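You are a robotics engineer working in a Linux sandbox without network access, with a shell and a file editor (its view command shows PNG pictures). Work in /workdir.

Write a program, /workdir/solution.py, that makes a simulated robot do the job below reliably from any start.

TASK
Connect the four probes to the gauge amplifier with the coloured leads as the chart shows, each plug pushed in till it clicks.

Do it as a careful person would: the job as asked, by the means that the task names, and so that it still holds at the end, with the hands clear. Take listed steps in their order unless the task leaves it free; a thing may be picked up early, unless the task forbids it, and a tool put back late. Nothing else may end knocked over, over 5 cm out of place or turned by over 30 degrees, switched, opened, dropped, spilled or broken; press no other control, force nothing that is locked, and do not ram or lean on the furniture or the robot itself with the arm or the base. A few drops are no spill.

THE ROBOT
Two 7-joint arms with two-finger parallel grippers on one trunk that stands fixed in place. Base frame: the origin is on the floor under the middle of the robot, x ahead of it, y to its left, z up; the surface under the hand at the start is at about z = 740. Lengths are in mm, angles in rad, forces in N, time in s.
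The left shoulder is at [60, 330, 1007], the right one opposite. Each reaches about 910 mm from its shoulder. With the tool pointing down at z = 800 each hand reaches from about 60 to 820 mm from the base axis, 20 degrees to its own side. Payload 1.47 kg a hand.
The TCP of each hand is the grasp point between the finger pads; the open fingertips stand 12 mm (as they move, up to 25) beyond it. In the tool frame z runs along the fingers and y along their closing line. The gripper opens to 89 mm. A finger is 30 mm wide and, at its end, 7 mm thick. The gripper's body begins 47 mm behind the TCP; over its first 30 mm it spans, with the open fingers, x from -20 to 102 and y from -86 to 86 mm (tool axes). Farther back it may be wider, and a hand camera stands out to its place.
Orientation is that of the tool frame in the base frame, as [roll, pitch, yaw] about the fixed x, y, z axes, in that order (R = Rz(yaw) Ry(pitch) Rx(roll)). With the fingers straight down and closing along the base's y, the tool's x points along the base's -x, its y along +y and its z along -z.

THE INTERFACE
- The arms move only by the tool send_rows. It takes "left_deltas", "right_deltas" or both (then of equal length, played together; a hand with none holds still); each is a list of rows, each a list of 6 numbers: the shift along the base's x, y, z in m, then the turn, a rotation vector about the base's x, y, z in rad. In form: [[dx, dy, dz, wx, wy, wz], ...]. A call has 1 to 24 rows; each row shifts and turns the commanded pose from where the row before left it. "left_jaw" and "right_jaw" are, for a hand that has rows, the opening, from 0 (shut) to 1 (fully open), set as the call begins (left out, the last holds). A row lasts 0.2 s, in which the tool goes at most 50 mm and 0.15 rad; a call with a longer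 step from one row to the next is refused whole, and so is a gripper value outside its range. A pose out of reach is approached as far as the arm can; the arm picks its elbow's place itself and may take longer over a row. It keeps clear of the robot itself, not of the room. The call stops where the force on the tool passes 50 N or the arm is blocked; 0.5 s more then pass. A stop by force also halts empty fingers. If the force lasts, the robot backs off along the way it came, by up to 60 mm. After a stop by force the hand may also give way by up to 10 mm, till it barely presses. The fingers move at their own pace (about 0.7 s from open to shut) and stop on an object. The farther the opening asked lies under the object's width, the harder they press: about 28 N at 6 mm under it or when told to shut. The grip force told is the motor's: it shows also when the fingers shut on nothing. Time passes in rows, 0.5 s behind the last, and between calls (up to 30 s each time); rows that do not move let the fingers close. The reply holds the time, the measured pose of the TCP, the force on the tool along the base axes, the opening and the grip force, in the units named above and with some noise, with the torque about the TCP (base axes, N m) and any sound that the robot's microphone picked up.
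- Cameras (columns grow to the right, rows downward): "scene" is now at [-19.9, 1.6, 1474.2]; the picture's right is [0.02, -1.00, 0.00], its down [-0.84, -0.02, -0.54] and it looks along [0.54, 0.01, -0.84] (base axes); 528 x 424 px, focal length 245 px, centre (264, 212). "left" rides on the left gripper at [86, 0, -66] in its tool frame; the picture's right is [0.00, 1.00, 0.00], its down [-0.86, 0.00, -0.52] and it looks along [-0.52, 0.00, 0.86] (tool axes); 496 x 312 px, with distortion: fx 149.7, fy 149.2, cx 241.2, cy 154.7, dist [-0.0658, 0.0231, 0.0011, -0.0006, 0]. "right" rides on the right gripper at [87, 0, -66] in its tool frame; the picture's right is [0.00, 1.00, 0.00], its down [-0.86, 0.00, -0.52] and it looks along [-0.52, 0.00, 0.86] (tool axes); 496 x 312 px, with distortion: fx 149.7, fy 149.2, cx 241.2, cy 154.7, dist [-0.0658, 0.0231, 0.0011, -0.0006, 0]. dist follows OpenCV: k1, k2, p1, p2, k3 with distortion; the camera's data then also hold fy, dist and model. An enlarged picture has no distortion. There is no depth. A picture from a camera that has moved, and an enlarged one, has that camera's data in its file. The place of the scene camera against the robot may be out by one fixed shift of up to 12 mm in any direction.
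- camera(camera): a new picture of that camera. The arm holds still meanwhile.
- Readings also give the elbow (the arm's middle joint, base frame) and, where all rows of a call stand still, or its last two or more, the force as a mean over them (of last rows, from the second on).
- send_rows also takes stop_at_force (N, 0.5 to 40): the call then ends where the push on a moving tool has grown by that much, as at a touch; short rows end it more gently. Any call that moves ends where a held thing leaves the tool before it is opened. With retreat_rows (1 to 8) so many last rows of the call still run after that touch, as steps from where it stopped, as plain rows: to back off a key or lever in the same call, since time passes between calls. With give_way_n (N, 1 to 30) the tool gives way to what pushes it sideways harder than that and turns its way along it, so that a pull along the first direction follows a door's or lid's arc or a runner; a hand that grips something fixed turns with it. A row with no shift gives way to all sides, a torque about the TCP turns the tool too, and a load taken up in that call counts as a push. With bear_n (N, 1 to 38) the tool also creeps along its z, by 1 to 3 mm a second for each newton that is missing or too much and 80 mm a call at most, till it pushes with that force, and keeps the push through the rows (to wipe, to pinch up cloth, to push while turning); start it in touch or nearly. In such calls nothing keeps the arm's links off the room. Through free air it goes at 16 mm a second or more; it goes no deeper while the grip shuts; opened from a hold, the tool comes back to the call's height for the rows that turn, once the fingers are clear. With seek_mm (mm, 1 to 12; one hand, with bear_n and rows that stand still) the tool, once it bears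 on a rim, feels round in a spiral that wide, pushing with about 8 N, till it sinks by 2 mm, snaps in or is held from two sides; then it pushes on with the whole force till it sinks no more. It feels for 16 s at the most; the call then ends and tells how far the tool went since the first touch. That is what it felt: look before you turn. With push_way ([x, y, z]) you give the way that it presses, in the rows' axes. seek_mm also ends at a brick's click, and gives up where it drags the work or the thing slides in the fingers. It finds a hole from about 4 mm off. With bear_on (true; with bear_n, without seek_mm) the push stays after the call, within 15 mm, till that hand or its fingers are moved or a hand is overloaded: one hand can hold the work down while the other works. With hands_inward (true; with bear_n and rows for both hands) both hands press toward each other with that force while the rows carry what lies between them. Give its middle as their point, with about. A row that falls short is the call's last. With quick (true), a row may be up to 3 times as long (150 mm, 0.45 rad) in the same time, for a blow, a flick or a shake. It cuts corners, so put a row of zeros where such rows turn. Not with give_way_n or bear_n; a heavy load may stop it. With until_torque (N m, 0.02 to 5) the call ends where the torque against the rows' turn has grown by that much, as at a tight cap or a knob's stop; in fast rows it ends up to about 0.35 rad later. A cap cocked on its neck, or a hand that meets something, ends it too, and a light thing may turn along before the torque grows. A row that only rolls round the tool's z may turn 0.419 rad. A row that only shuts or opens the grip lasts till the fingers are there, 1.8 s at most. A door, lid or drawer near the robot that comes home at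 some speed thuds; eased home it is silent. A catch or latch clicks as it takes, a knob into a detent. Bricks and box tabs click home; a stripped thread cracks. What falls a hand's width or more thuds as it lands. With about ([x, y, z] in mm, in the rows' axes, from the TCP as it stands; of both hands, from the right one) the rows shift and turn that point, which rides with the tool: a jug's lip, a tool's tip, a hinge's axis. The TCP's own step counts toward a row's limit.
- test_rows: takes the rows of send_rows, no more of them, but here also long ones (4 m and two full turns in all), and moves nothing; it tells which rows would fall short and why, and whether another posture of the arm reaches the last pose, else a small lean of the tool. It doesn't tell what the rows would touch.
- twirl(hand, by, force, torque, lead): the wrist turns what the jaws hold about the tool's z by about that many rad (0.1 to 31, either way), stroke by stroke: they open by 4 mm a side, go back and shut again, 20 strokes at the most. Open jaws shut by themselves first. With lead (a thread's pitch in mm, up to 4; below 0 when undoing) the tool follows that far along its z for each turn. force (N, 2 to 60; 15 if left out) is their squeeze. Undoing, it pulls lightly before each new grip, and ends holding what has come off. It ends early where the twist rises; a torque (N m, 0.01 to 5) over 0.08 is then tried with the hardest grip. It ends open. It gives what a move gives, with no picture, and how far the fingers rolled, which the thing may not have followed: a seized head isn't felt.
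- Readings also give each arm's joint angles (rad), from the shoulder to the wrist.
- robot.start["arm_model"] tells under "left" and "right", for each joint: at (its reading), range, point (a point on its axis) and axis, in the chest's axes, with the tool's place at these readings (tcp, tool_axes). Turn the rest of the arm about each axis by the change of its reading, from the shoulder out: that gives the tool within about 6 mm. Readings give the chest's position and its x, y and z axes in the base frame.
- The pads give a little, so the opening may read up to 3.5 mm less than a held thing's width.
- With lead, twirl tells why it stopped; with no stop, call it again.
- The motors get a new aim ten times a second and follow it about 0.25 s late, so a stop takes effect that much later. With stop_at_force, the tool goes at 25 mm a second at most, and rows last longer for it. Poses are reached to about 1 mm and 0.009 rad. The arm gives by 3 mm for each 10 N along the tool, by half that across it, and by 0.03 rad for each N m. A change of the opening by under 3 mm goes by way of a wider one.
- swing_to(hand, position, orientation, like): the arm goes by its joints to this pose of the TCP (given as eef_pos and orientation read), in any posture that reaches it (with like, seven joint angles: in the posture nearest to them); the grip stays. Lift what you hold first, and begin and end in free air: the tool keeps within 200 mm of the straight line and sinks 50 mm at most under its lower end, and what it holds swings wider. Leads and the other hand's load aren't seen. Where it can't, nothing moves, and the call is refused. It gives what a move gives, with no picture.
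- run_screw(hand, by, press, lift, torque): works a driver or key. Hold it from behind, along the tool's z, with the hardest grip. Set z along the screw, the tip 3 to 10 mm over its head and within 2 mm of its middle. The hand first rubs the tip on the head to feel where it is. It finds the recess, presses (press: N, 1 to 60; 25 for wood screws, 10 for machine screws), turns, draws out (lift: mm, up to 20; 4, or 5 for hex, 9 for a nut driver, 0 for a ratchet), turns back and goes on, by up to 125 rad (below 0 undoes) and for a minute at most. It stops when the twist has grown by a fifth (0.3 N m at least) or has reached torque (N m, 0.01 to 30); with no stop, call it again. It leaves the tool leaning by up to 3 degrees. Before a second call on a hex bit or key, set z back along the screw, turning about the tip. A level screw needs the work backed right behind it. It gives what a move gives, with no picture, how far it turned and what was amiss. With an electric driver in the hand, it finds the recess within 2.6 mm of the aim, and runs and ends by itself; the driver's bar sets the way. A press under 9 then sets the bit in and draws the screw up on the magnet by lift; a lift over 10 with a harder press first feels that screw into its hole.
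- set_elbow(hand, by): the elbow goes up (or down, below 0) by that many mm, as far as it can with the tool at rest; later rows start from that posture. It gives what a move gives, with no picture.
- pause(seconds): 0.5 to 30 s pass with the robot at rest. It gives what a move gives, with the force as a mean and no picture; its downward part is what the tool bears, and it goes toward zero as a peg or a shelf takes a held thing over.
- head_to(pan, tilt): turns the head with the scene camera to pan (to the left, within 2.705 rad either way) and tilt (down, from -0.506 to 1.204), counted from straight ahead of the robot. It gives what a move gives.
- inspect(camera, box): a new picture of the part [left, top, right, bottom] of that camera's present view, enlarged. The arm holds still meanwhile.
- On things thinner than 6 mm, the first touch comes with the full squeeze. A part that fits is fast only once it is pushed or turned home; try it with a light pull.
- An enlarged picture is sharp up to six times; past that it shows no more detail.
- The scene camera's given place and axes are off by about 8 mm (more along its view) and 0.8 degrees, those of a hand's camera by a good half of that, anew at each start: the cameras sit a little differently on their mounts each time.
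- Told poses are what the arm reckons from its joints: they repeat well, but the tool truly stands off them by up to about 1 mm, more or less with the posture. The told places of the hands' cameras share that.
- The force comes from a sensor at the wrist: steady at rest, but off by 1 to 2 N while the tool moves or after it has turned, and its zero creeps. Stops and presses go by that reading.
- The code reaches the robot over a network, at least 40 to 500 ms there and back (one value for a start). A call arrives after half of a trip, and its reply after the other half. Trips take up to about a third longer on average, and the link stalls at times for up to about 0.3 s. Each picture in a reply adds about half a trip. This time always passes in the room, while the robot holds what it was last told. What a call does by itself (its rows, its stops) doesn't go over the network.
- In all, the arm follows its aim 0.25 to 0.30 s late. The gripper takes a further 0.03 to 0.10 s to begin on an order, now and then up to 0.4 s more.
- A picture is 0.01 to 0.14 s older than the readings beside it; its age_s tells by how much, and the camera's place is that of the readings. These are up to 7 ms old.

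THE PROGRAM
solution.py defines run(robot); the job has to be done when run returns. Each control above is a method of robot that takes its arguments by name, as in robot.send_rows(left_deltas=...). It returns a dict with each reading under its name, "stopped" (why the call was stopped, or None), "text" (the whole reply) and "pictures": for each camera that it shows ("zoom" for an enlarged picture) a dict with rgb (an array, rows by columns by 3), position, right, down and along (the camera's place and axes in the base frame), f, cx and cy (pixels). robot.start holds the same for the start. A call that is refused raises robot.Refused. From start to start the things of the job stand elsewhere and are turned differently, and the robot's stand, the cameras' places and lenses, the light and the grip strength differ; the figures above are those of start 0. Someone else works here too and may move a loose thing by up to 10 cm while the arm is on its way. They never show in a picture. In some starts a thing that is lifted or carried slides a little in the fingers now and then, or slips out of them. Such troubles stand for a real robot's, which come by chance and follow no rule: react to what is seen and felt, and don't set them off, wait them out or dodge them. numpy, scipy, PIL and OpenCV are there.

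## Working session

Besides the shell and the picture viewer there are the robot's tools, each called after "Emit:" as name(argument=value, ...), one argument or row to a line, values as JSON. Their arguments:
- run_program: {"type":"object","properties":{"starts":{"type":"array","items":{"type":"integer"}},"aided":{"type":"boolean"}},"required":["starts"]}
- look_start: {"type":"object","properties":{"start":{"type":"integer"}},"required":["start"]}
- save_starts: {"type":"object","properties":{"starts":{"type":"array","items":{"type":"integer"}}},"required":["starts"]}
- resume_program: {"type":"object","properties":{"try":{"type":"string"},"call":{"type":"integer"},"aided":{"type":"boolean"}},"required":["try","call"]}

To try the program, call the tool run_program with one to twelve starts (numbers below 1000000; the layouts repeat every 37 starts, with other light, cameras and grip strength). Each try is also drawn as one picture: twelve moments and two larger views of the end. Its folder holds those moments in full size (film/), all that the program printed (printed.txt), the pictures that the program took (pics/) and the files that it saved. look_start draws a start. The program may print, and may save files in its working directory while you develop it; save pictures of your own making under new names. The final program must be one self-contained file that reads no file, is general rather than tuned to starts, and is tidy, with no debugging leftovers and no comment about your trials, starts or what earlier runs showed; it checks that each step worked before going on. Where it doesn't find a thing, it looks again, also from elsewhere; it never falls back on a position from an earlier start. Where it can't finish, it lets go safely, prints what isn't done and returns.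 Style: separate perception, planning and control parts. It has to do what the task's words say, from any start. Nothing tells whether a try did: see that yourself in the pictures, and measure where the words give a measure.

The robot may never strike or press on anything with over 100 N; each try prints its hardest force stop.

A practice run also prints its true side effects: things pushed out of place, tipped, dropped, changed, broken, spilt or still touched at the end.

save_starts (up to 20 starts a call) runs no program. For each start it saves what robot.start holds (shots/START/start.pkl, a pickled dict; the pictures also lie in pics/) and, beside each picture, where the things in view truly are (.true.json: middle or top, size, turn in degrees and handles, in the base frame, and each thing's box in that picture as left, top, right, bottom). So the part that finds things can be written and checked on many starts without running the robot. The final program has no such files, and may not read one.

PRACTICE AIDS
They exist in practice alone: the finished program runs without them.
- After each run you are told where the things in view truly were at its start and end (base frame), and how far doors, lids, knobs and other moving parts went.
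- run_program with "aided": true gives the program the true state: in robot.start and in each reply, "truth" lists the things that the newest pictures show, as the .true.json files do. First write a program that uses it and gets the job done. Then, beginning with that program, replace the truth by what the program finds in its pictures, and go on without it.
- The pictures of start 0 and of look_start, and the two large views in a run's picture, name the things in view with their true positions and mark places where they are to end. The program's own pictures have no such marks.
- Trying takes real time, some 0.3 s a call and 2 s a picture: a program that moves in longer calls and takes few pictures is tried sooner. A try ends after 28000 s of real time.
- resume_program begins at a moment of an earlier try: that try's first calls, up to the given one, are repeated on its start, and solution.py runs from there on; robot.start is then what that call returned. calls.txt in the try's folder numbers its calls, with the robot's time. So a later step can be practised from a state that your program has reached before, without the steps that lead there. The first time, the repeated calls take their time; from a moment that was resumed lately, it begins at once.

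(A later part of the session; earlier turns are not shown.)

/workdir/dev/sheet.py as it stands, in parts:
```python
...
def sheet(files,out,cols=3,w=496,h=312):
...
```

```bash
cd /workdir && ls && ls dev dev/src runs && cat dev/build.sh dev/dbg.py
```

```text
dev
pics
runs
shots
solution.py
start0
stats.py
dev:
ba0.py
build.sh
dbg.py
e1.py
e2.py
e3.py
e4.py
e5.py
e6.py
e7.py
lib.py
sheet.py
sol.py
src
t1.py
t2.py
v1.py

dev/src:
a_head.py
b_view.py
c_station.py
d_chart.py
e_plugs.py
m_arm.py

runs:
002_start1
004_start0
005_start0
006_start0
007_start0
008_start0
009_start0
010_start0
011_start1
011_start12
011_start15
011_start17
011_start21
011_start26
011_start28
011_start3
011_start5
011_start8
012_start0
012_start21
012_start26
#!/bin/bash
# build.sh [extra files]: joins the source parts into solution.py
cd /workdir; cat dev/src/*.py > dev/sol.py; cat dev/sol.py "$@" > solution.py; python3 -c "import solution"

import pickle as _pk
class _Rec:
    def __init__(s,r): s.r=r; s.start=r.start; s.Refused=r.Refused; s.log=[('start',{},r.start)]
    def __getattr__(s,n):
        def f(**k):
            x=getattr(s.r,n)(**k); s.log.append((n,k,x)); return x
        return f
_run=run
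def run(robot):
    import builtins,traceback
    rec=_Rec(robot); out=open('log.txt','w')
    def pr(*a,**k): builtins.print(len(rec.log)-1,*a,file=out,flush=True)
    globals()['print']=pr; globals()['REC']=rec
    try: _run(rec)
    except Exception: pr(traceback.format_exc()); builtins.print('CRASH')
    finally:
        _pk.dump(rec.log,open('rec.pkl','wb')); out.close()
        builtins.print(open('log.txt').read().splitlines()[-1][:200])
```

```bash
cd /workdir && cat dev/src/a_head.py dev/src/b_view.py dev/src/c_station.py
```

```text
"""Connect the four probes to the gauge amplifier as the wiring chart shows.

Parts: the known shapes, perception, planning, control, and the job that joins them.
Lengths are in mm, angles in rad and forces in N; places are in the base frame.
"""
import itertools
from dataclasses import dataclass, field

import cv2
import numpy as np
from scipy import ndimage
from scipy.optimize import least_squares, linear_sum_assignment, minimize
from scipy.spatial import cKDTree
from scipy.spatial.transform import Rotation

# ======================================================================================
# Shapes
# ======================================================================================

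UP = np.array([0.0, 0.0, 1.0])
TABLE_Z = 740.0
COLOURS = ("red", "yellow", "green", "blue")
SIDE = {"left": 1, "right": -1}

# A plug, as (place along its axis, radius), counted from the middle of the coloured body.
PLUG_RADIUS = 7.0
CABLE_RADIUS = 2.0
PLUG_TIP = 26.5
PLUG_BODY = ((-10.0, 7.0), (10.0, 7.0))
PLUG_BOOT = ((-20.0, 3.0), (-10.0, 4.5))
PLUG_COLLAR = ((10.0, 7.0), (18.5, 7.0))
PIN_LENGTH = 8.0
LYING_Z = TABLE_Z + PLUG_RADIUS

FINGER_REACH = 24.5  # fingertips beyond the TCP when nearly shut
FINGER_HALF_WIDTH = 15.0
FINGER_THICKNESS = 7.0
FULL_GAP = 89.0


@dataclass(frozen=True)
class PanelShape:
    """A row of sockets: how they are spaced and what one looks like from the front."""
    name: str
    count: int
    pitch: float
    height: float  # of the sockets over the table
    top: float  # of the housing over the table
    half_width: float
    label: tuple  # a socket's label: height over the socket, half width, half height
    rings: tuple  # (outer radius, brightness), from the middle outward


PROBES = PanelShape("probes", 4, 52.0, 106.0, 135.0, 120.0, (19.0, 16.0, 4.6),
                    ((3.1, 0.0), (4.1, 0.6), (7.0, 0.0), (10.7, 1.0), (12.5, 0.0)))
AMPLIFIER = PanelShape("amplifier", 5, 46.0, 52.0, 112.0, 124.0, (19.2, 20.5, 7.0),
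                       ((3.1, 0.0), (4.1, 0.3), (9.5, 0.0), (12.5, 1.0)))


def heading(yaw, pitch=0.0):
    """Unit vector at a compass angle, raised by pitch."""
    return np.array([np.cos(yaw) * np.cos(pitch), np.sin(yaw) * np.cos(pitch), np.sin(pitch)])


def wrap(angle):
    return (angle + np.pi) % (2 * np.pi) - np.pi


def tool_axes(yaw, lean=0.0, roll=0.0):
    """Tool axes (columns). Fingers down, facing yaw; lean tips them forward, roll to the left."""
    turn = Rotation.from_euler("ZYX", [yaw, -lean, roll]).as_matrix()
    return turn @ np.diag([-1.0, 1.0, -1.0])


@dataclass
class Panel:
    """A row of sockets in the room. Plugs go in along yaw; socket 0 is the leftmost."""
    shape: PanelShape
    centre: np.ndarray
    yaw: float

    @property
    def inward(self):
        return heading(self.yaw)

    @property
    def leftward(self):
        return heading(self.yaw + np.pi / 2)

    @property
    def sockets(self):
        offsets = ((self.shape.count - 1) / 2 - np.arange(self.shape.count)) * self.shape.pitch
        return self.centre + np.outer(offsets, self.leftward)


@dataclass
class Plug:
    """A plug in the room; its pin points along yaw and pitch."""
    colour: str
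    centre: np.ndarray
    yaw: float
    pitch: float = 0.0
    score: float = 0.0

    @property
    def axis(self):
        return heading(self.yaw, self.pitch)

    def at(self, along):
        return self.centre + np.multiply.outer(along, self.axis)


class Trouble(Exception):
    """A step did not work."""


# ======================================================================================
# Perception: pictures
# ======================================================================================

class View:
    """An undistorted picture and its camera. fix is the camera's mounting error."""

    def __init__(self, picture, fix=np.zeros(6)):
        self.picture = picture
        self.rgb = np.asarray(picture["rgb"])
        self.f = float(picture["f"])
        self.middle = np.array([picture["cx"], picture["cy"]], float) - 0.5
        told = np.array([picture["right"], picture["down"], picture["along"]], float)
        self.position = np.asarray(picture["position"], float) + fix[:3] @ told
        self.axes = Rotation.from_rotvec(fix[3:]).as_matrix() @ told

    @property
    def grey(self):
        return self.rgb.astype(np.float32).mean(axis=2)

    @property
    def size(self):
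        return np.array(self.rgb.shape[1::-1])

    def project(self, points):
        local = (np.asarray(points, float) - self.position) @ self.axes.T
        return self.middle + self.f * local[..., :2] / np.maximum(local[..., 2:], 1.0)

    def rays(self, pixels):
        flat = (np.asarray(pixels, float) - self.middle) / self.f
        return flat @ self.axes[:2] + self.axes[2]

    def on_plane(self, pixels, point, normal):
        rays = self.rays(pixels)
        reach = ((point - self.position) @ normal) / (rays @ normal)
        return self.position + rays * reach[..., None]

    def at_height(self, pixels, z):
        return self.on_plane(pixels, z * UP, UP)

    def shows(self, points, margin=0):
        pixels = self.project(points)
        return np.all((pixels >= margin) & (pixels <= self.size - 1 - margin), axis=-1)

    def sample(self, image, grid):
        """The image's values at a 2-D grid of places in the room."""
        pixels = self.project(grid).astype(np.float32)
        return cv2.remap(image, pixels[..., 0], pixels[..., 1], cv2.INTER_LINEAR,
                         borderMode=cv2.BORDER_REPLICATE)


def plane_grid(origin, across, down, half_across, half_down, step):
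    """Places on a plane, laid out like the pixels of a picture centred on origin."""
    columns = np.arange(-round(half_across / step), round(half_across / step) + 1) * step
    rows = np.arange(-round(half_down / step), round(half_down / step) + 1) * step
    return origin + columns[None, :, None] * across + rows[:, None, None] * down


def disc(diameter):
    size = int(diameter) // 2 * 2 + 1
    y, x = np.mgrid[:size, :size] - size // 2
    return (np.hypot(x, y) <= diameter / 2).astype(np.uint8)


def neutral_colour(rgb):
    """The colour of the pale surfaces that fill most of a picture."""
    pixels = rgb.reshape(-1, 3)[::7].astype(np.float32)
    value = pixels.max(axis=1)
    pale = (value - pixels.min(axis=1) < 0.45 * value) & (value >= np.percentile(value, 60))
    return np.median(pixels[pale] if pale.sum() > 50 else pixels, axis=0)


def colour_maps(rgb, neutral):
    """For each lead colour, and for 'black', how much each pixel has of it (0 to 1)."""
    level = (rgb.astype(np.float32) + 4) / (neutral + 4)
    red, green, blue = cv2.split(cv2.GaussianBlur(level, (0, 0), 0.6))
    value = np.maximum(np.maximum(red, green), blue)
    strength = {
        "red": (red - np.maximum(green, blue) - 0.5 * np.abs(green - blue), 0.22, 0.42),
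        "yellow": (np.minimum(red, green) - blue - 0.5 * np.abs(red - 1.1 * green), 0.17, 0.37),
        "green": (green - np.maximum(red, blue), 0.12, 0.26),
        "blue": (np.minimum(blue - red, 1.8 * (blue - green)), 0.40, 0.60),
    }
    maps = {name: np.clip((excess / (value + 0.05) - low) / (high - low), 0, 1)
            for name, (excess, low, high) in strength.items()}
    coloured = np.maximum.reduce(list(maps.values()))
    maps["black"] = np.clip((0.55 - value) / 0.25, 0, 1) * (1 - coloured)
    return maps


# ======================================================================================
# Perception: the sockets
# ======================================================================================

def find_housings(view):
    """Rough middles of the two blue housings: (probe bridge, amplifier), or None."""
    level = (view.rgb.astype(np.float32) + 4) / (neutral_colour(view.rgb) + 4)
    blueness = level[..., 2] / level[..., 0]
    bluish = ((blueness > 1.35) & (blueness < 3.0) & (level[..., 2] > 0.2)).astype(np.float32)
    step = 4.0
    grid = plane_grid(np.array([620.0, 0.0, TABLE_Z + AMPLIFIER.top]),
                      heading(-np.pi / 2), heading(np.pi), 300, 700, step)
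    mask = ((view.sample(bluish, grid) > 0.5) & view.shows(grid)).astype(np.uint8)
    solid = cv2.morphologyEx(mask, cv2.MORPH_CLOSE, np.ones((5, 5), np.uint8))
    solid = cv2.erode(solid, np.ones((17, 49), np.uint8), borderValue=0)
    count, labels, stats, _ = cv2.connectedComponentsWithStats(solid)
    patches = grid[cv2.morphologyEx(mask, cv2.MORPH_OPEN, np.ones((4, 4), np.uint8)) > 0]
    for label in sorted(range(1, count), key=lambda i: -stats[i, cv2.CC_STAT_AREA]):
        amplifier = grid[labels == label].mean(axis=0)
        apart = np.abs(patches - amplifier)
        bridge = patches[(apart[:, 0] < 70) & (apart[:, 1] > 165) & (apart[:, 1] < 450)]
        if len(bridge) * step ** 2 > 2500:
            return np.percentile(bridge, [5, 95], axis=0).mean(axis=0), amplifier
    return None


def socket_template(shape, step):
    radii, brightness = np.array(shape.rings).T
    half = round(radii[-1] / step)
    fine = (np.mgrid[:4 * (2 * half + 1), :4 * (2 * half + 1)] - 4 * half - 1.5) * step / 4
    ring = np.minimum(np.searchsorted(radii, np.hypot(*fine)), len(radii) - 1)
    return cv2.resize(brightness[ring].astype(np.float32), None, fx=0.25, fy=0.25,
                      interpolation=cv2.INTER_AREA)


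def socket_response(view, panel, around, half_across, half_down, step):
    """How much each place on the panel's face looks like a socket: (response, places)."""
    template = socket_template(panel.shape, step)
    rim = template.shape[0] // 2
    grid = plane_grid(around, -panel.leftward, -UP, half_across + rim * step,
                      half_down + rim * step, step)
    face = view.sample(view.grey, grid) - 100
    window = disc(2 * rim).astype(np.float32)
    template = (template - template[window > 0].mean()) * window
    total, squares, match = (cv2.matchTemplate(image, kernel, cv2.TM_CCORR) for image, kernel
                             in ((face, window), (face ** 2, window), (face, template)))
    contrast = np.sqrt(np.maximum(squares - total ** 2 / window.sum(), 9 * window.sum()))
    places = grid[rim:-rim, rim:-rim]
    return match / (contrast * np.linalg.norm(template)) * view.shows(places, 3), places


def find_panel(view, shape, near):
    """The row of sockets of that shape close to a rough place, or None."""
    guess = Panel(shape, np.array([near[0], near[1], TABLE_Z + shape.height]), 0.0)
    step = 0.5
    response, places = socket_response(view, guess, guess.centre, 180, 70, step)
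    response = cv2.GaussianBlur(cv2.dilate(response, np.ones((3, 7), np.uint8)), (0, 0), 1.0)
    middles = plane_grid(guess.centre, guess.leftward, guess.inward, 70, 45, 1.0)
    best_score, best = 0.4, None
    for yaw in np.radians(np.arange(-12, 12.1, 1.0)):
        offsets = Panel(shape, np.zeros(3), yaw).sockets
        on_face = view.on_plane(view.project(middles[:, :, None] + offsets),
                                guess.centre, guess.inward)
        cells = (places[0, 0] - on_face)[..., :0:-1] / step
        scores = ndimage.map_coordinates(response, np.moveaxis(cells, -1, 0), order=1).mean(axis=2)
        if scores.max() > best_score:
            best_score = scores.max()
            best = Panel(shape, middles[np.unravel_index(scores.argmax(), scores.shape)], yaw)
    return best


def sight_sockets(view, panel, radius):
    """Pixels of the sockets seen within radius of where they are expected: {index: pixel}."""
    step = 0.25
    sightings = {}
    for index, socket in enumerate(panel.sockets):
        response, places = socket_response(view, panel, socket, radius, radius, step)
        peak = np.unravel_index(response.argmax(), response.shape)
        inside = all(0 < i < n - 1 for i, n in zip(peak, response.shape))
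        if inside and response[peak] > 0.6:
            near = tuple(slice(i - 1, i + 2) for i in peak)
            weights = response[near] - response[near].min() + 1e-6
            sightings[index] = view.project(np.average(places[near].reshape(-1, 3), axis=0,
                                                       weights=weights.ravel()))
    return sightings


def calibrate(pictures, panel):
    """Fit a hand camera's mounting error and the panel's place to pictures from several sides.

    Returns (fix, panel, number of sightings, their typical misfit in mm).
    """
    shape = panel.shape
    panel = find_panel(View(pictures[0]), shape, panel.centre) or panel
    state = np.r_[np.zeros(6), panel.centre, panel.yaw]

    def misfit(state, sightings):
        sockets = Panel(shape, state[6:9], state[9]).sockets
        errors = []
        for picture, seen in zip(pictures, sightings):
            view = View(picture, state[:6])
            errors += [(view.project(sockets[i]) - pixel) * np.linalg.norm(sockets[i] - view.position)
                       / view.f for i, pixel in seen.items()]
        return np.ravel(errors)

    def residuals(state, sightings):
        errors = misfit(state, sightings) / 0.4
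        return np.r_[errors / (1 + (errors / 3) ** 2) ** 0.35, state[:3] / 4, state[3:6] / 0.008,
                     (state[8] - TABLE_Z - shape.height) / 0.4]

    for radius in (16, 6, 3):
        panel = Panel(shape, state[6:9], state[9])
        sightings = [sight_sockets(View(p, state[:6]), panel, radius) for p in pictures]
        state = least_squares(residuals, state, args=(sightings,), x_scale="jac").x
    errors = misfit(state, sightings)
    spread = np.sqrt(np.mean(errors ** 2)) if errors.size else np.inf
    return state[:6], Panel(shape, state[6:9], state[9]), errors.size // 2, spread


def align_camera(pictures, rough_panels, panels):
    """The scene camera's mounting error, from its pictures of panels whose place is now known."""
    sightings = [sight_sockets(View(p), rough, 6) for p, rough in zip(pictures, rough_panels)]

    def residuals(fix):
        errors = [View(picture, fix).project(panel.sockets[i]) - pixel
                  for picture, panel, seen in zip(pictures, panels, sightings)
                  for i, pixel in seen.items()]
        return np.r_[np.ravel(errors), fix[:3] / 10, fix[3:] / 0.014]

    return least_squares(residuals, np.zeros(6), x_scale="jac").x
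```

```bash
cd /workdir && cat dev/src/d_chart.py dev/src/e_plugs.py dev/src/m_arm.py; cat dev/t2.py; cat dev/e7.py
```

```text
# ======================================================================================
# Perception: the chart
# ======================================================================================

def word_image(patch):
    """Dark writing on a pale patch, cut to its outline and brought to a standard size."""
    pale, dark = np.percentile(patch, [90, 2])
    ink = np.clip((pale - patch) / max(pale - dark, 1.0), 0, 1).astype(np.float32)
    rows, columns = np.nonzero(ink > 0.5)
    if pale - dark < 15 or len(rows) < 20:
        return None
    word = ink[rows.min():rows.max() + 1, columns.min():columns.max() + 1]
    return cv2.GaussianBlur(cv2.resize(word, (96, 28), interpolation=cv2.INTER_AREA), (0, 0), 1.2)


def likeness(word, other):
    """How alike two words are in the quarter where they differ most (1: the same)."""
    if word is None or other is None:
        return 0.0
    roomy = cv2.copyMakeBorder(other, 1, 1, 3, 3, cv2.BORDER_REPLICATE)
    return min(cv2.matchTemplate(roomy[:, x:x + 30], word[:, x:x + 24], cv2.TM_CCOEFF_NORMED).max()
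               for x in range(0, 96, 24))


def socket_labels(view, panel):
    """The word printed over each socket."""
    over, half_width, half_height = panel.shape.label
    grids = [plane_grid(socket + over * UP, -panel.leftward, -UP, half_width, half_height, 0.2)
             for socket in panel.sockets]
    return [word_image(view.sample(view.grey, grid)) for grid in grids]


def chart_rows(view, near):
    """For each coloured bar on the leaning chart near a place: (its ends, the words at its ends)."""
    step = 0.7
    grid = plane_grid(near, heading(-np.pi / 2), -heading(0.0, np.radians(60)), 420, 230, step)
    maps = colour_maps(view.rgb, neutral_colour(view.rgb))
    grey = view.sample(view.grey, grid)
    visible = view.shows(grid)
    paper = cv2.blur(cv2.dilate(grey, np.ones((31, 31), np.uint8)), (15, 15))
    _, _, boxes, _ = cv2.connectedComponentsWithStats((grey > 0.8 * paper).astype(np.uint8),
                                                      connectivity=4)
    boxes = [b[:4] for b in boxes if 65 < b[2] * step < 150 and 28 < b[3] * step < 75]

    def word_beside(column, row):
        for x, y, w, h in boxes:
            if x < column < x + w and y < row < y + h:
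                patch = grey[y:y + h, x:x + w].copy()
                pale = np.percentile(patch, 90)
                parts, _ = ndimage.label(np.pad(patch < 0.75 * pale, 1, constant_values=True))
                patch[(parts == parts[0, 0])[1:-1, 1:-1]] = pale
                return word_image(patch)
        return None

    rows = {}
    for colour in COLOURS:
        mask = ((view.sample(maps[colour], grid) > 0.5) & visible).astype(np.uint8)
        _, _, bars, middles = cv2.connectedComponentsWithStats(mask)
        for (x, _, w, h, _), (_, row) in zip(bars[1:], middles[1:]):
            if 110 < w * step < 260 and h * step < 30:
                words = word_beside(x - 0.25 * w, row), word_beside(x + 1.25 * w, row)
                if all(word is not None for word in words):
                    rows[colour] = grid[int(row), [x, x + w - 1]], words
    return rows


def match_labels(words, label_sets):
    """For each word of the chart, the index of the socket that bears it; None if unsure."""
    table = np.max([[[likeness(word, label) for label in labels] for word in words]
                    for labels in label_sets], axis=0)
    rows, indices = linear_sum_assignment(table, maximize=True)
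    print('match', table[rows, indices].round(2), np.sort(table)[:, -2].round(2))
    sure = table[rows, indices].min() > 0.5 and np.array_equal(indices, table.argmax(axis=1))
    return [int(i) for i in indices] if sure else None


# ======================================================================================
# Perception: plugs and cables
# ======================================================================================

RING = np.linspace(0, 2 * np.pi, 20, endpoint=False)


def outline(view, plug, part):
    """The outline in the picture of one round part of a plug."""
    side = heading(plug.yaw + np.pi / 2)
    over = heading(plug.yaw, plug.pitch + np.pi / 2)
    circle = np.outer(np.cos(RING), side) + np.outer(np.sin(RING), over)
    points = np.vstack([plug.at(along) + radius * circle for along, radius in part])
    return cv2.convexHull(view.project(points).astype(np.float32))[:, 0]


class Sight:
    """A view sorted by colour, against which plug poses can be scored."""

    def __init__(self, view, neutral=None):
        self.view = view
        self.neutral = neutral_colour(view.rgb) if neutral is None else neutral
        self.maps = colour_maps(view.rgb, self.neutral)
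        coloured = sum(self.maps[colour] for colour in COLOURS)
        self.row_sums = {}
        for name, share in self.maps.items():
            hidden = coloured if name == "black" else coloured - share
            votes = 2 * share - 1 + np.minimum(hidden, 1)
            self.row_sums[name] = np.cumsum(votes, axis=1) - votes / 2

    def votes_inside(self, name, polygon):
        """Pixels of that colour less the other pixels, inside a convex polygon."""
        corners = np.vstack([polygon, polygon[:1]]).astype(float)
        edges = np.diff(corners, axis=0)
        points = corners[:-1, None] + edges[:, None] * ((np.arange(6) + 0.5) / 6)[:, None]
        sums = ndimage.map_coordinates(self.row_sums[name], [points[..., 1], points[..., 0]],
                                       order=1, mode="nearest")
        return np.sign(cv2.contourArea(polygon, True)) * (sums.mean(axis=1) @ edges[:, 1])

    def votes_visible(self, name, polygon, cover):
        votes = self.votes_inside(name, polygon)
        if cover is not None:
            area, shared = cv2.intersectConvexConvex(polygon, cover)
            if area > 0.5 and shared is not None:
                votes -= self.votes_inside(name, shared[:, 0])
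        return votes

    def score(self, plug, boot_weight=1.0):
        """Near 1 where the picture shows the plug in this pose, 0 or less where it does not."""
        view = self.view
        body, boot = outline(view, plug, PLUG_BODY), outline(view, plug, PLUG_BOOT)
        camera_along = (view.position - plug.centre) @ plug.axis
        from_behind = camera_along < PLUG_BODY[0][0]
        if from_behind:
            cover = boot
        else:
            cover = outline(view, plug, PLUG_COLLAR) if camera_along > PLUG_BODY[1][0] else None
        votes = self.votes_visible(plug.colour, body, cover)
        if boot_weight:
            votes += boot_weight * self.votes_visible("black", boot, None if from_behind else body)
        return votes

    def full_score(self, plug):
        """The size in pixels of a plug at that place."""
        return 1.15 * cv2.contourArea(outline(self.view, plug, PLUG_BODY))


def best_pose(rating, steps):
    """The offsets, searched in units of steps, that give the highest rating."""
    count = len(steps)
    found = np.zeros(count)
    for size in (1.0, 0.4):
        simplex = found + size * np.vstack([np.zeros(count), np.eye(count)])
        found = minimize(lambda x: -rating(x * steps), found, method="Nelder-Mead",
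                         options={"initial_simplex": simplex, "xatol": 0.04, "fatol": 1e-3}).x
    return found * steps


def fit_plug(sights, plug, lying=True):
    """Refine a plug's pose in these sights. Unless it is lying, its height and pitch are free too."""
    sizes = [sight.full_score(plug) for sight in sights]

    def moved(x):
        return Plug(plug.colour, plug.centre + [x[0], x[1], 0 if lying else x[3]],
                    plug.yaw + x[2], plug.pitch + (0 if lying else x[4]))

    def rating(x):
        return np.mean([sight.score(moved(x)) / size for sight, size in zip(sights, sizes)])

    offsets = best_pose(rating, np.array([2.0, 2.0, 0.15, 2.0, 0.1][:3 if lying else 5]))
    fitted = moved(offsets)
    fitted.score = rating(offsets)
    return fitted


def find_plugs(sight, colour, allowed):
    """Plugs of one colour lying at allowed places on the table, the surest first."""
    view = sight.view
    middle = view.at_height(view.size / 2, LYING_Z)
    scale = view.f / ((middle - view.position) @ view.axes[2])
    thick = cv2.GaussianBlur(sight.maps[colour], (0, 0), 4.5 * scale)
    peaks = (thick > 0.5) & (thick == ndimage.maximum_filter(thick, size=int(14 * scale) | 1))
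    rows, columns = np.nonzero(peaks)
    order = np.argsort(-thick[rows, columns])
    places = view.at_height(np.c_[columns, rows][order].reshape(-1, 2), LYING_Z)
    plugs = []
    for place in [place for place in places if allowed(place)][:8]:
        guess = max((Plug(colour, place, yaw) for yaw in RING), key=sight.score)
        if sight.score(guess) > 0.15 * sight.full_score(guess):
            plugs.append(fit_plug([sight], guess))
    return distinct([p for p in plugs if p.score > 0.5 and view.shows(p.at(np.array([-20, 14]))).all()])


def distinct(plugs):
    """The surest of each group of finds that are the same plug."""
    kept = []
    for plug in sorted(plugs, key=lambda p: -p.score):
        if all(np.linalg.norm(plug.centre - other.centre) > 13 for other in kept):
            kept.append(plug)
    return kept


def cable_points(sight, colour, plugs):
    """Places (x, y) on the table that a colour's cable covers, its plugs left out."""
    mask = (sight.maps[colour] > 0.5).astype(np.uint8)
    for plug in plugs:
        if plug.colour == colour:
            swollen = [(along * 1.2, radius + 2) for along, radius in PLUG_BODY]
            cv2.fillConvexPoly(mask, np.round(outline(sight.view, plug, swollen)).astype(np.int32), 0)
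    return sight.view.at_height(np.c_[columns, rows].reshape(-1, 2), TABLE_Z + 3)[:, :2]


# ======================================================================================
# Control: arms and cameras
# ======================================================================================

class Camera:
    """One of the robot's cameras, with what is known of its mounting error."""

    def __init__(self, robot, name):
        self.robot, self.name = robot, name
        self.fix = np.zeros(6)
        self.whole = robot.start["pictures"][name]

    def look(self):
        self.whole = self.robot.camera(camera=self.name)["pictures"][self.name]
        return View(self.whole, self.fix)

    def enlarge(self, low, high):
        size = View(self.whole).size
        low = np.clip(low, 0, size - 24)
        high = np.clip(high, low + 24, size)
        reply = self.robot.inspect(camera=self.name, box=[int(v) for v in (*low, *high)])
        return View(reply["pictures"]["zoom"], self.fix)

    def look_at(self, points):
        """An enlarged picture of these places; the camera has not moved since look()."""
        pixels = View(self.whole, self.fix).project(points)
        return self.enlarge(pixels.min(axis=0), pixels.max(axis=0))

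    def look_between(self, top, bottom):
        """An enlarged picture of the middle columns between two slopes below the camera's axis."""
        whole = View(self.whole)
        half_width = (bottom - top) / 2 * whole.size[0] / whole.size[1]
        return self.enlarge(whole.middle + whole.f * np.array([-half_width, top]),
                            whole.middle + whole.f * np.array([half_width, bottom]))


class Arm:
    """One arm. It is sent to poses given as a TCP place and (yaw, lean, roll)."""

    ROW_TURN = 0.13
    MOST_ROWS = 24

    def __init__(self, robot, name):
        self.robot, self.name, self.side = robot, name, SIDE[name]
        self.camera = Camera(robot, name)
        self.reply = robot.start
        self.sounds = []
        self.forget_aim()
        mount = View(self.camera.whole)
        self.mount_place = (mount.position - self.place) @ self.axes
        self.mount_axes = mount.axes @ self.axes

    def reading(self, key):
        return np.array(self.reply[f"{self.name}_{key}"], float)

    @property
    def place(self):
        return self.reading("eef_pos")

    @property
    def axes(self):
        return Rotation.from_euler("xyz", self.reading("orientation")).as_matrix()

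    @property
    def force(self):
        return self.reading("wrist_force")

    @property
    def gap(self):
        return float(self.reading("finger_gap"))

    def pose_in(self, view):
        """The tool's (place, axes) when its camera took that picture."""
        told = View(view.picture)
        axes = told.axes.T @ self.mount_axes
        return told.position - axes @ self.mount_place, axes

    def wrist_yaw(self, yaw):
        """The same heading, counted the way round that the wrist can turn."""
        middle = self.side * np.radians(120)
        return middle + wrap(yaw - middle)

    def forget_aim(self):
        """Count the next move from where the tool is."""
        turn = Rotation.from_matrix(self.axes @ tool_axes(0.0).T).as_euler("ZYX")
        self.aim = self.place
        self.angles = np.array([self.wrist_yaw(turn[0]), -turn[1], turn[2]])

    def send(self, rows, gap=None, **options):
        options[f"{self.name}_deltas"] = np.asarray(rows, float).tolist()
        if gap is not None:
            options[f"{self.name}_jaw"] = float(gap) / FULL_GAP
        self.reply = self.robot.send_rows(**options)
        self.sounds += [line for line in self.reply["text"].splitlines() if line.startswith("heard")]
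        if self.reply["stopped"]:
            self.forget_aim()
        return self.reply["stopped"]

    def rows_to(self, place, angles, step):
        """Rows along a straight line to a pose, which becomes the aim."""
        angles = self.angles if angles is None else np.array([self.wrist_yaw(angles[0]), *angles[1:]])
        shift = np.asarray(place, float) - self.aim
        count = int(max(1, np.ceil(np.linalg.norm(shift) / step),
                        np.ceil(np.linalg.norm(angles - self.angles) / self.ROW_TURN)))
        frames = [tool_axes(*a) for a in np.linspace(self.angles, angles, count + 1)]
        self.aim, self.angles = self.aim + shift, angles
        return [np.r_[shift / count / 1000, Rotation.from_matrix(after @ before.T).as_rotvec()]
                for before, after in zip(frames, frames[1:])]

    def follow(self, poses, step=40.0, gap=None, settle=0, **options):
        """Go through (place, angles) poses. Returns why the arm stopped early, or None."""
        rows = [row for place, angles in poses for row in self.rows_to(place, angles, step)]
        rows += [np.zeros(6)] * settle
        for first in range(0, len(rows), self.MOST_ROWS):
            stopped = self.send(rows[first:first + self.MOST_ROWS], gap, **options)
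            if stopped:
                return stopped
        return None

    def travel(self, poses, **options):
        """Go through poses in free air, and check that the tool got there."""
        stopped = self.follow(poses, **options)
        if stopped or np.linalg.norm(self.place - self.aim) > 8:
            self.forget_aim()
            raise Trouble(f"the {self.name} arm did not arrive ({stopped or 'out of reach'})")

    def move(self, place, angles=None, **options):
        self.travel([(place, angles)], **options)

    def feel(self, place, force, step=1.5):
        """Go gently toward a place. True if something was touched on the way."""
        return bool(self.follow([(place, None)], step=step, stop_at_force=force))

    def set_gap(self, gap):
        self.send([np.zeros(6)], gap)

    def rest(self):
        self.send([np.zeros(6)] * 2)


import pickle,glob,sys,time
sys.path.insert(0,'dev')
from sol import *
from sheet import sheet
labs={}
for pics,name,c,y in [r for n,k,r in pickle.load(open(f'runs/012_start0/rec.pkl','rb')) if n=='cal']:
    fix,Q,n,sp=calibrate(pics,Panel(PROBES if name=='probes' else AMPLIFIER,c,y))
    labs[name]=[socket_labels(View(pics[i],fix),Q) for i in (0,)]
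ims=[];E=[]
for d in sorted(glob.glob('runs/011*/log.pkl')):
    L={l['tag']:l for l in pickle.load(open(d,'rb'))}
    br,am=find_housings(View(L['over']))
    P=find_panel(View(L['probe']),PROBES,br-[67,0,0]); A=find_panel(View(L['amp']),AMPLIFIER,am-[55,0,0])
    rows=chart_rows(View(L['chart']),(P.centre+A.centre)/2+[255,0,100])
    w=[match_labels([rows[c][1][i] for c in COLOURS],labs[n]) for i,n in enumerate(('probes','amplifier'))] if len(rows)==4 else list(rows)
    t=time.time();S=[Sight(View(L[k])) for k in 'LR']
    pl={c:distinct([p for s in S for p in find_plugs(s,c,lambda q:q[0]<P.centre[0]+10 or abs(q[1]-P.centre[1]+150)>300)]) for c in COLOURS}
    print(d[9:16],np.round(P.centre-br)[:2],np.round(A.centre-am)[:2],w,[[round(float(p.score),2) for p in pl[c]] for c in COLOURS],round(time.time()-t,1))
    for k,s in zip('LR',S):
        m=s.maps
        o=sum(m[c][...,None]*np.array(v) for c,v in (('red',(0,0,255)),('yellow',(0,255,255)),('green',(0,255,0)),('blue',(255,80,0)),('black',(90,90,90))))
        o=np.clip(o,0,255).astype(np.uint8)
        for c in pl:
            for p in pl[c]: cv2.line(o,*s.view.project(p.at(np.array([0,40]))).astype(int),(255,255,255))
        if d[14:16] in('21','15','8/'): ims+=[o[100:]]
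sheet(ims,'pics/z.png',3,440,270)
def run(robot):
    arms={n:Arm(robot,n) for n in SIDE}; sc=Camera(robot,'scene')
    def park(a): a.move([350,a.side*450,1020],(a.side*0.5,0,0),gap=28)
    for a in arms.values(): park(a)
    robot.head_to(pan=0,tilt=0.95)
    br,am=find_housings(sc.look())
    for a,shape,near in ((arms['left'],PROBES,br-[68,0,6]),(arms['right'],AMPLIFIER,am-[52,0,66])):
        P=find_panel(sc.look_at([near+[0,160,-30],near+[0,-160,60]]),shape,near)
        pics=[]
        for yaw,lean,back,up in ((0,25,175,135),(-30,25,185,140),(-25,50,190,75),(25,50,190,75),(30,25,185,140),(0,0,100,170),(0,55,170,50)):
            ang=(P.yaw+a.side*np.radians(yaw),np.radians(lean),0)
            cam=P.centre-back*heading(ang[0])+up*UP
            a.move(cam-tool_axes(*ang)@a.mount_place,ang,settle=2)
            print(np.round(a.place-a.aim,1),np.round(a.place-P.centre))
            pics.append(a.camera.look_between(-0.6,0.4).picture)
        fix,Q,n,sp=calibrate(pics,P)
        print(a.name,np.round(fix,3),np.round(P.centre,1),np.round(Q.centre,1),np.degrees(Q.yaw),n,sp)
        REC.log.append(('cal',{},(pics,shape.name,P.centre,P.yaw)))
        park(a)
```

View /workdir/start0/pics/000_scene.png

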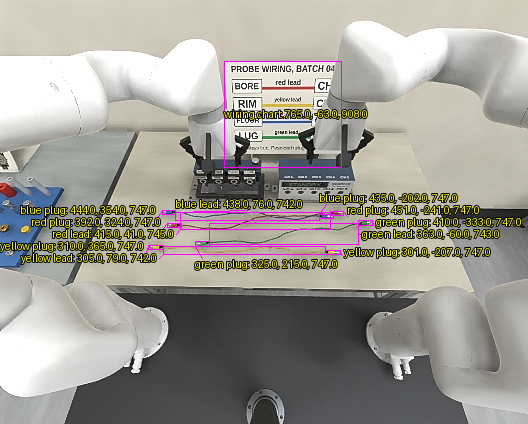

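```bash
cd /workdir && cat dev/sheet.py && python3 -c "
import pickle,sys
sys.path.insert(0,'dev')
from sheet import sheet
import cv2
ims=[]
for s in (1,12,17):
    L={l['tag']:l for l in pickle.load(open(f'runs/011_start{s}/log.pkl','rb'))}
    ims+=[cv2.cvtColor(L[k]['rgb'],cv2.COLOR_RGB2BGR) for k in ('over','L','R')]
sheet(ims,'pics/z.png',3,528,424)
"
```

```text
import cv2,glob,sys,numpy as np,os
def sheet(files,out,cols=3,w=496,h=312):
    ims=[]
    for f in files:
        i=cv2.imread(f) if isinstance(f,str) else f
        k=min(w/i.shape[1],h/i.shape[0]); j=cv2.resize(i,None,fx=k,fy=k,interpolation=cv2.INTER_AREA if k<1 else cv2.INTER_CUBIC)[:h,:w]
        c=np.zeros((h,w,3),np.uint8); c[:j.shape[0],:j.shape[1]]=j
        if isinstance(f,str): cv2.putText(c,os.path.basename(f)[:-4],(3,14),0,0.5,(255,0,255),1)
        ims.append(c)
    while len(ims)%cols: ims.append(np.zeros((h,w,3),np.uint8))
    cv2.imwrite(out,np.vstack([np.hstack(ims[i:i+cols]) for i in range(0,len(ims),cols)]))
if __name__=='__main__':
    d=sorted(glob.glob('/workdir/runs/'+sys.argv[1]+'*'))[-1]
    a,b=(int(sys.argv[2]),int(sys.argv[3])) if len(sys.argv)>3 else (1,9999)
    fs=[f for f in sorted(glob.glob(d+'/pics/*.png')) if a<=int(os.path.basename(f).split('_')[0])<=b]
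    sheet(fs,'/workdir/pics/z.png',cols=int(sys.argv[4]) if len(sys.argv)>4 else (3 if len(fs)<=9 else 4))
```

View /workdir/pics/z.png

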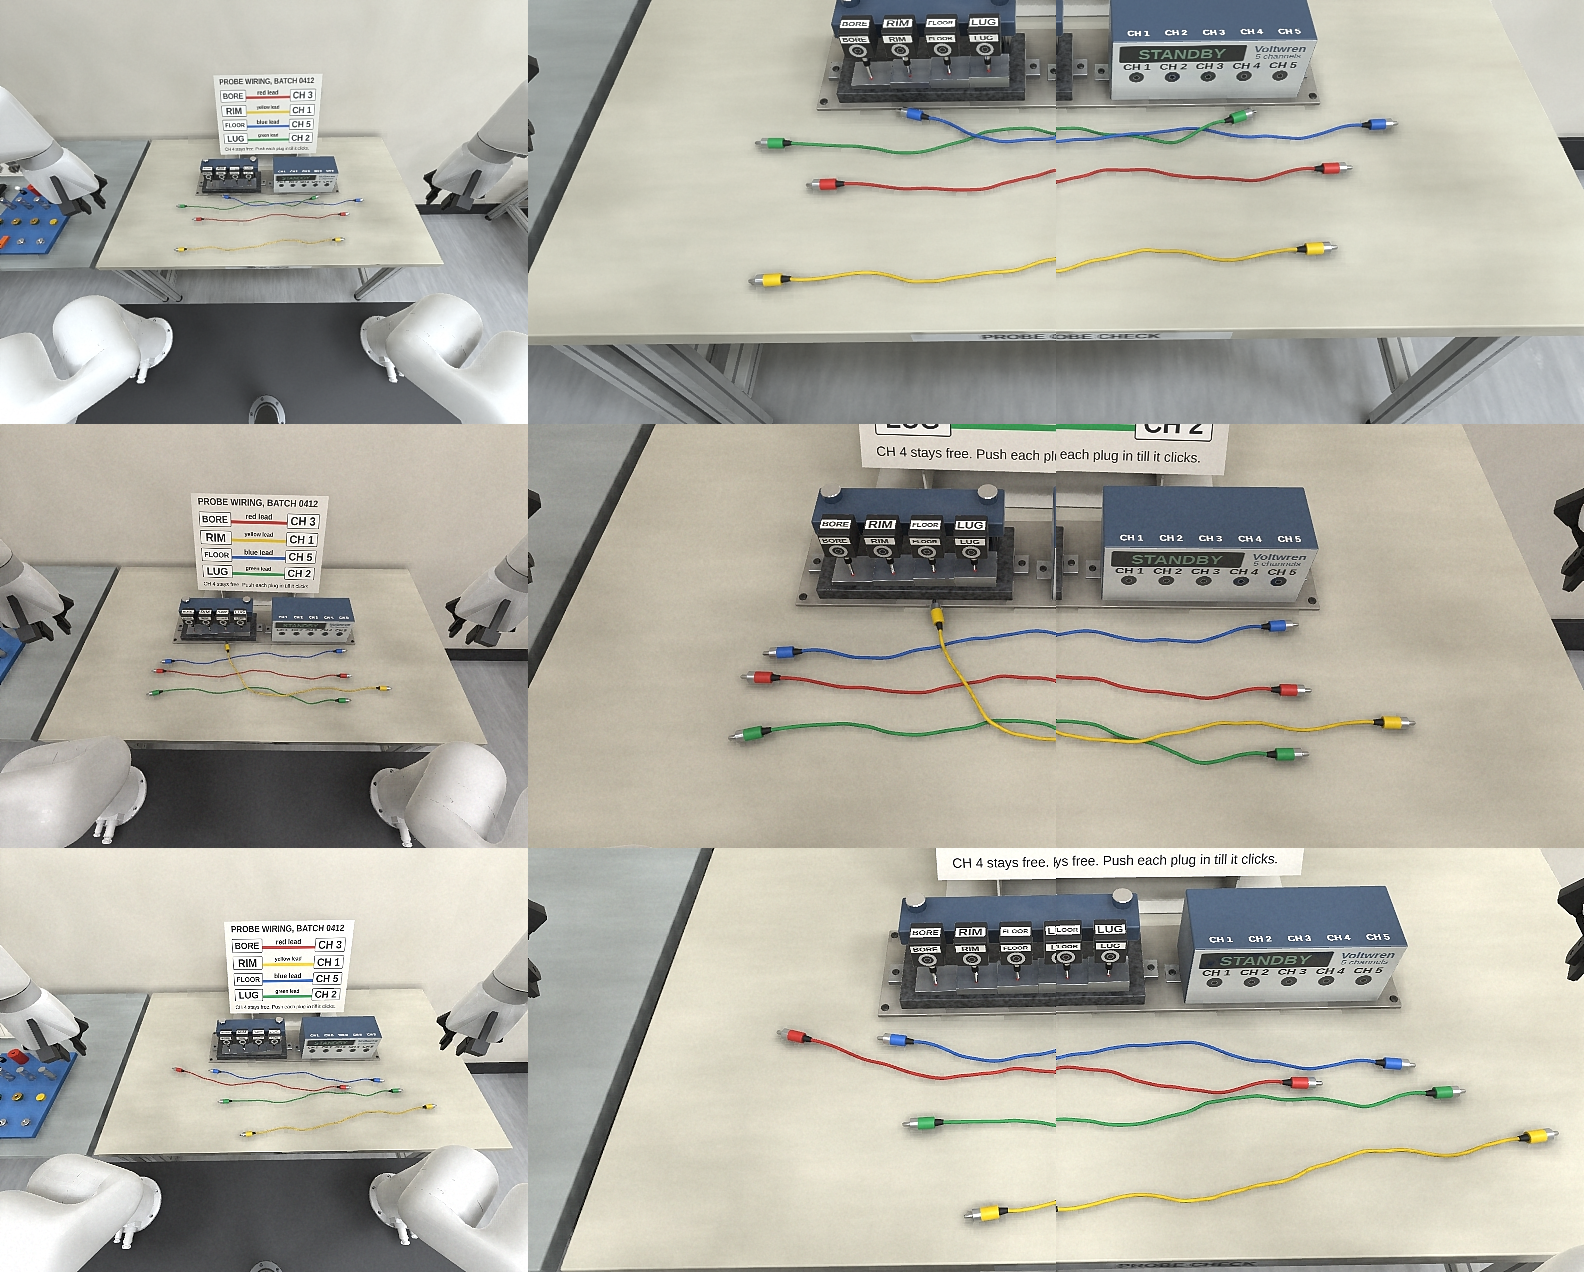

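```bash
cd /workdir && python3 - <<'E'
import re
p='dev/src/c_station.py'; s=open(p).read()
s=s.replace("(blueness > 1.35)","(blueness > 1.27)").replace("np.ones((17, 49), np.uint8)","np.ones((15, 47), np.uint8)").replace("> 2500:","> 1500:")
open(p,'w').write(s)
p='dev/src/b_view.py'; s=open(p).read()
s=s.replace('''(np.minimum(blue - red, 1.8 * (blue - green)), 0.40, 0.60)''','''(np.minimum(blue - red, 1.6 * (blue - green)), 0.28, 0.48)''')
open(p,'w').write(s)
p='dev/src/d_chart.py'; s=open(p).read()
s=re.sub(r"    print\('match'.*\n","",s)
open(p,'w').write(s)
E
dev/build.sh; python3 dev/t2.py
```

```text
start1/ [-67.   6.] [-58.   5.] [[0, 1, 3, 2], [2, 0, 1, 4]] [[0.76, 0.74], [0.81, 0.79], [0.68, 0.67], [0.79, 0.73]] 0.3
start12 [-63.  10.] [-51.   0.] [[0, 1, 3, 2], [2, 0, 1, 4]] [[0.73, 0.71], [0.75, 0.72], [0.71, 0.7], [0.74, 0.72]] 0.3
start15 [-67.  10.] [-55.   3.] [[0, 1, 3, 2], [2, 0, 1, 4]] [[0.8, 0.77], [0.89, 0.73], [0.79, 0.78], [0.8, 0.73]] 0.2Traceback (most recent call last):
  File "/workdir/dev/t2.py", line 12, in <module>
    br,am=find_housings(View(L['over']))
    ^^^^^
TypeError: cannot unpack non-iterable NoneType object
```

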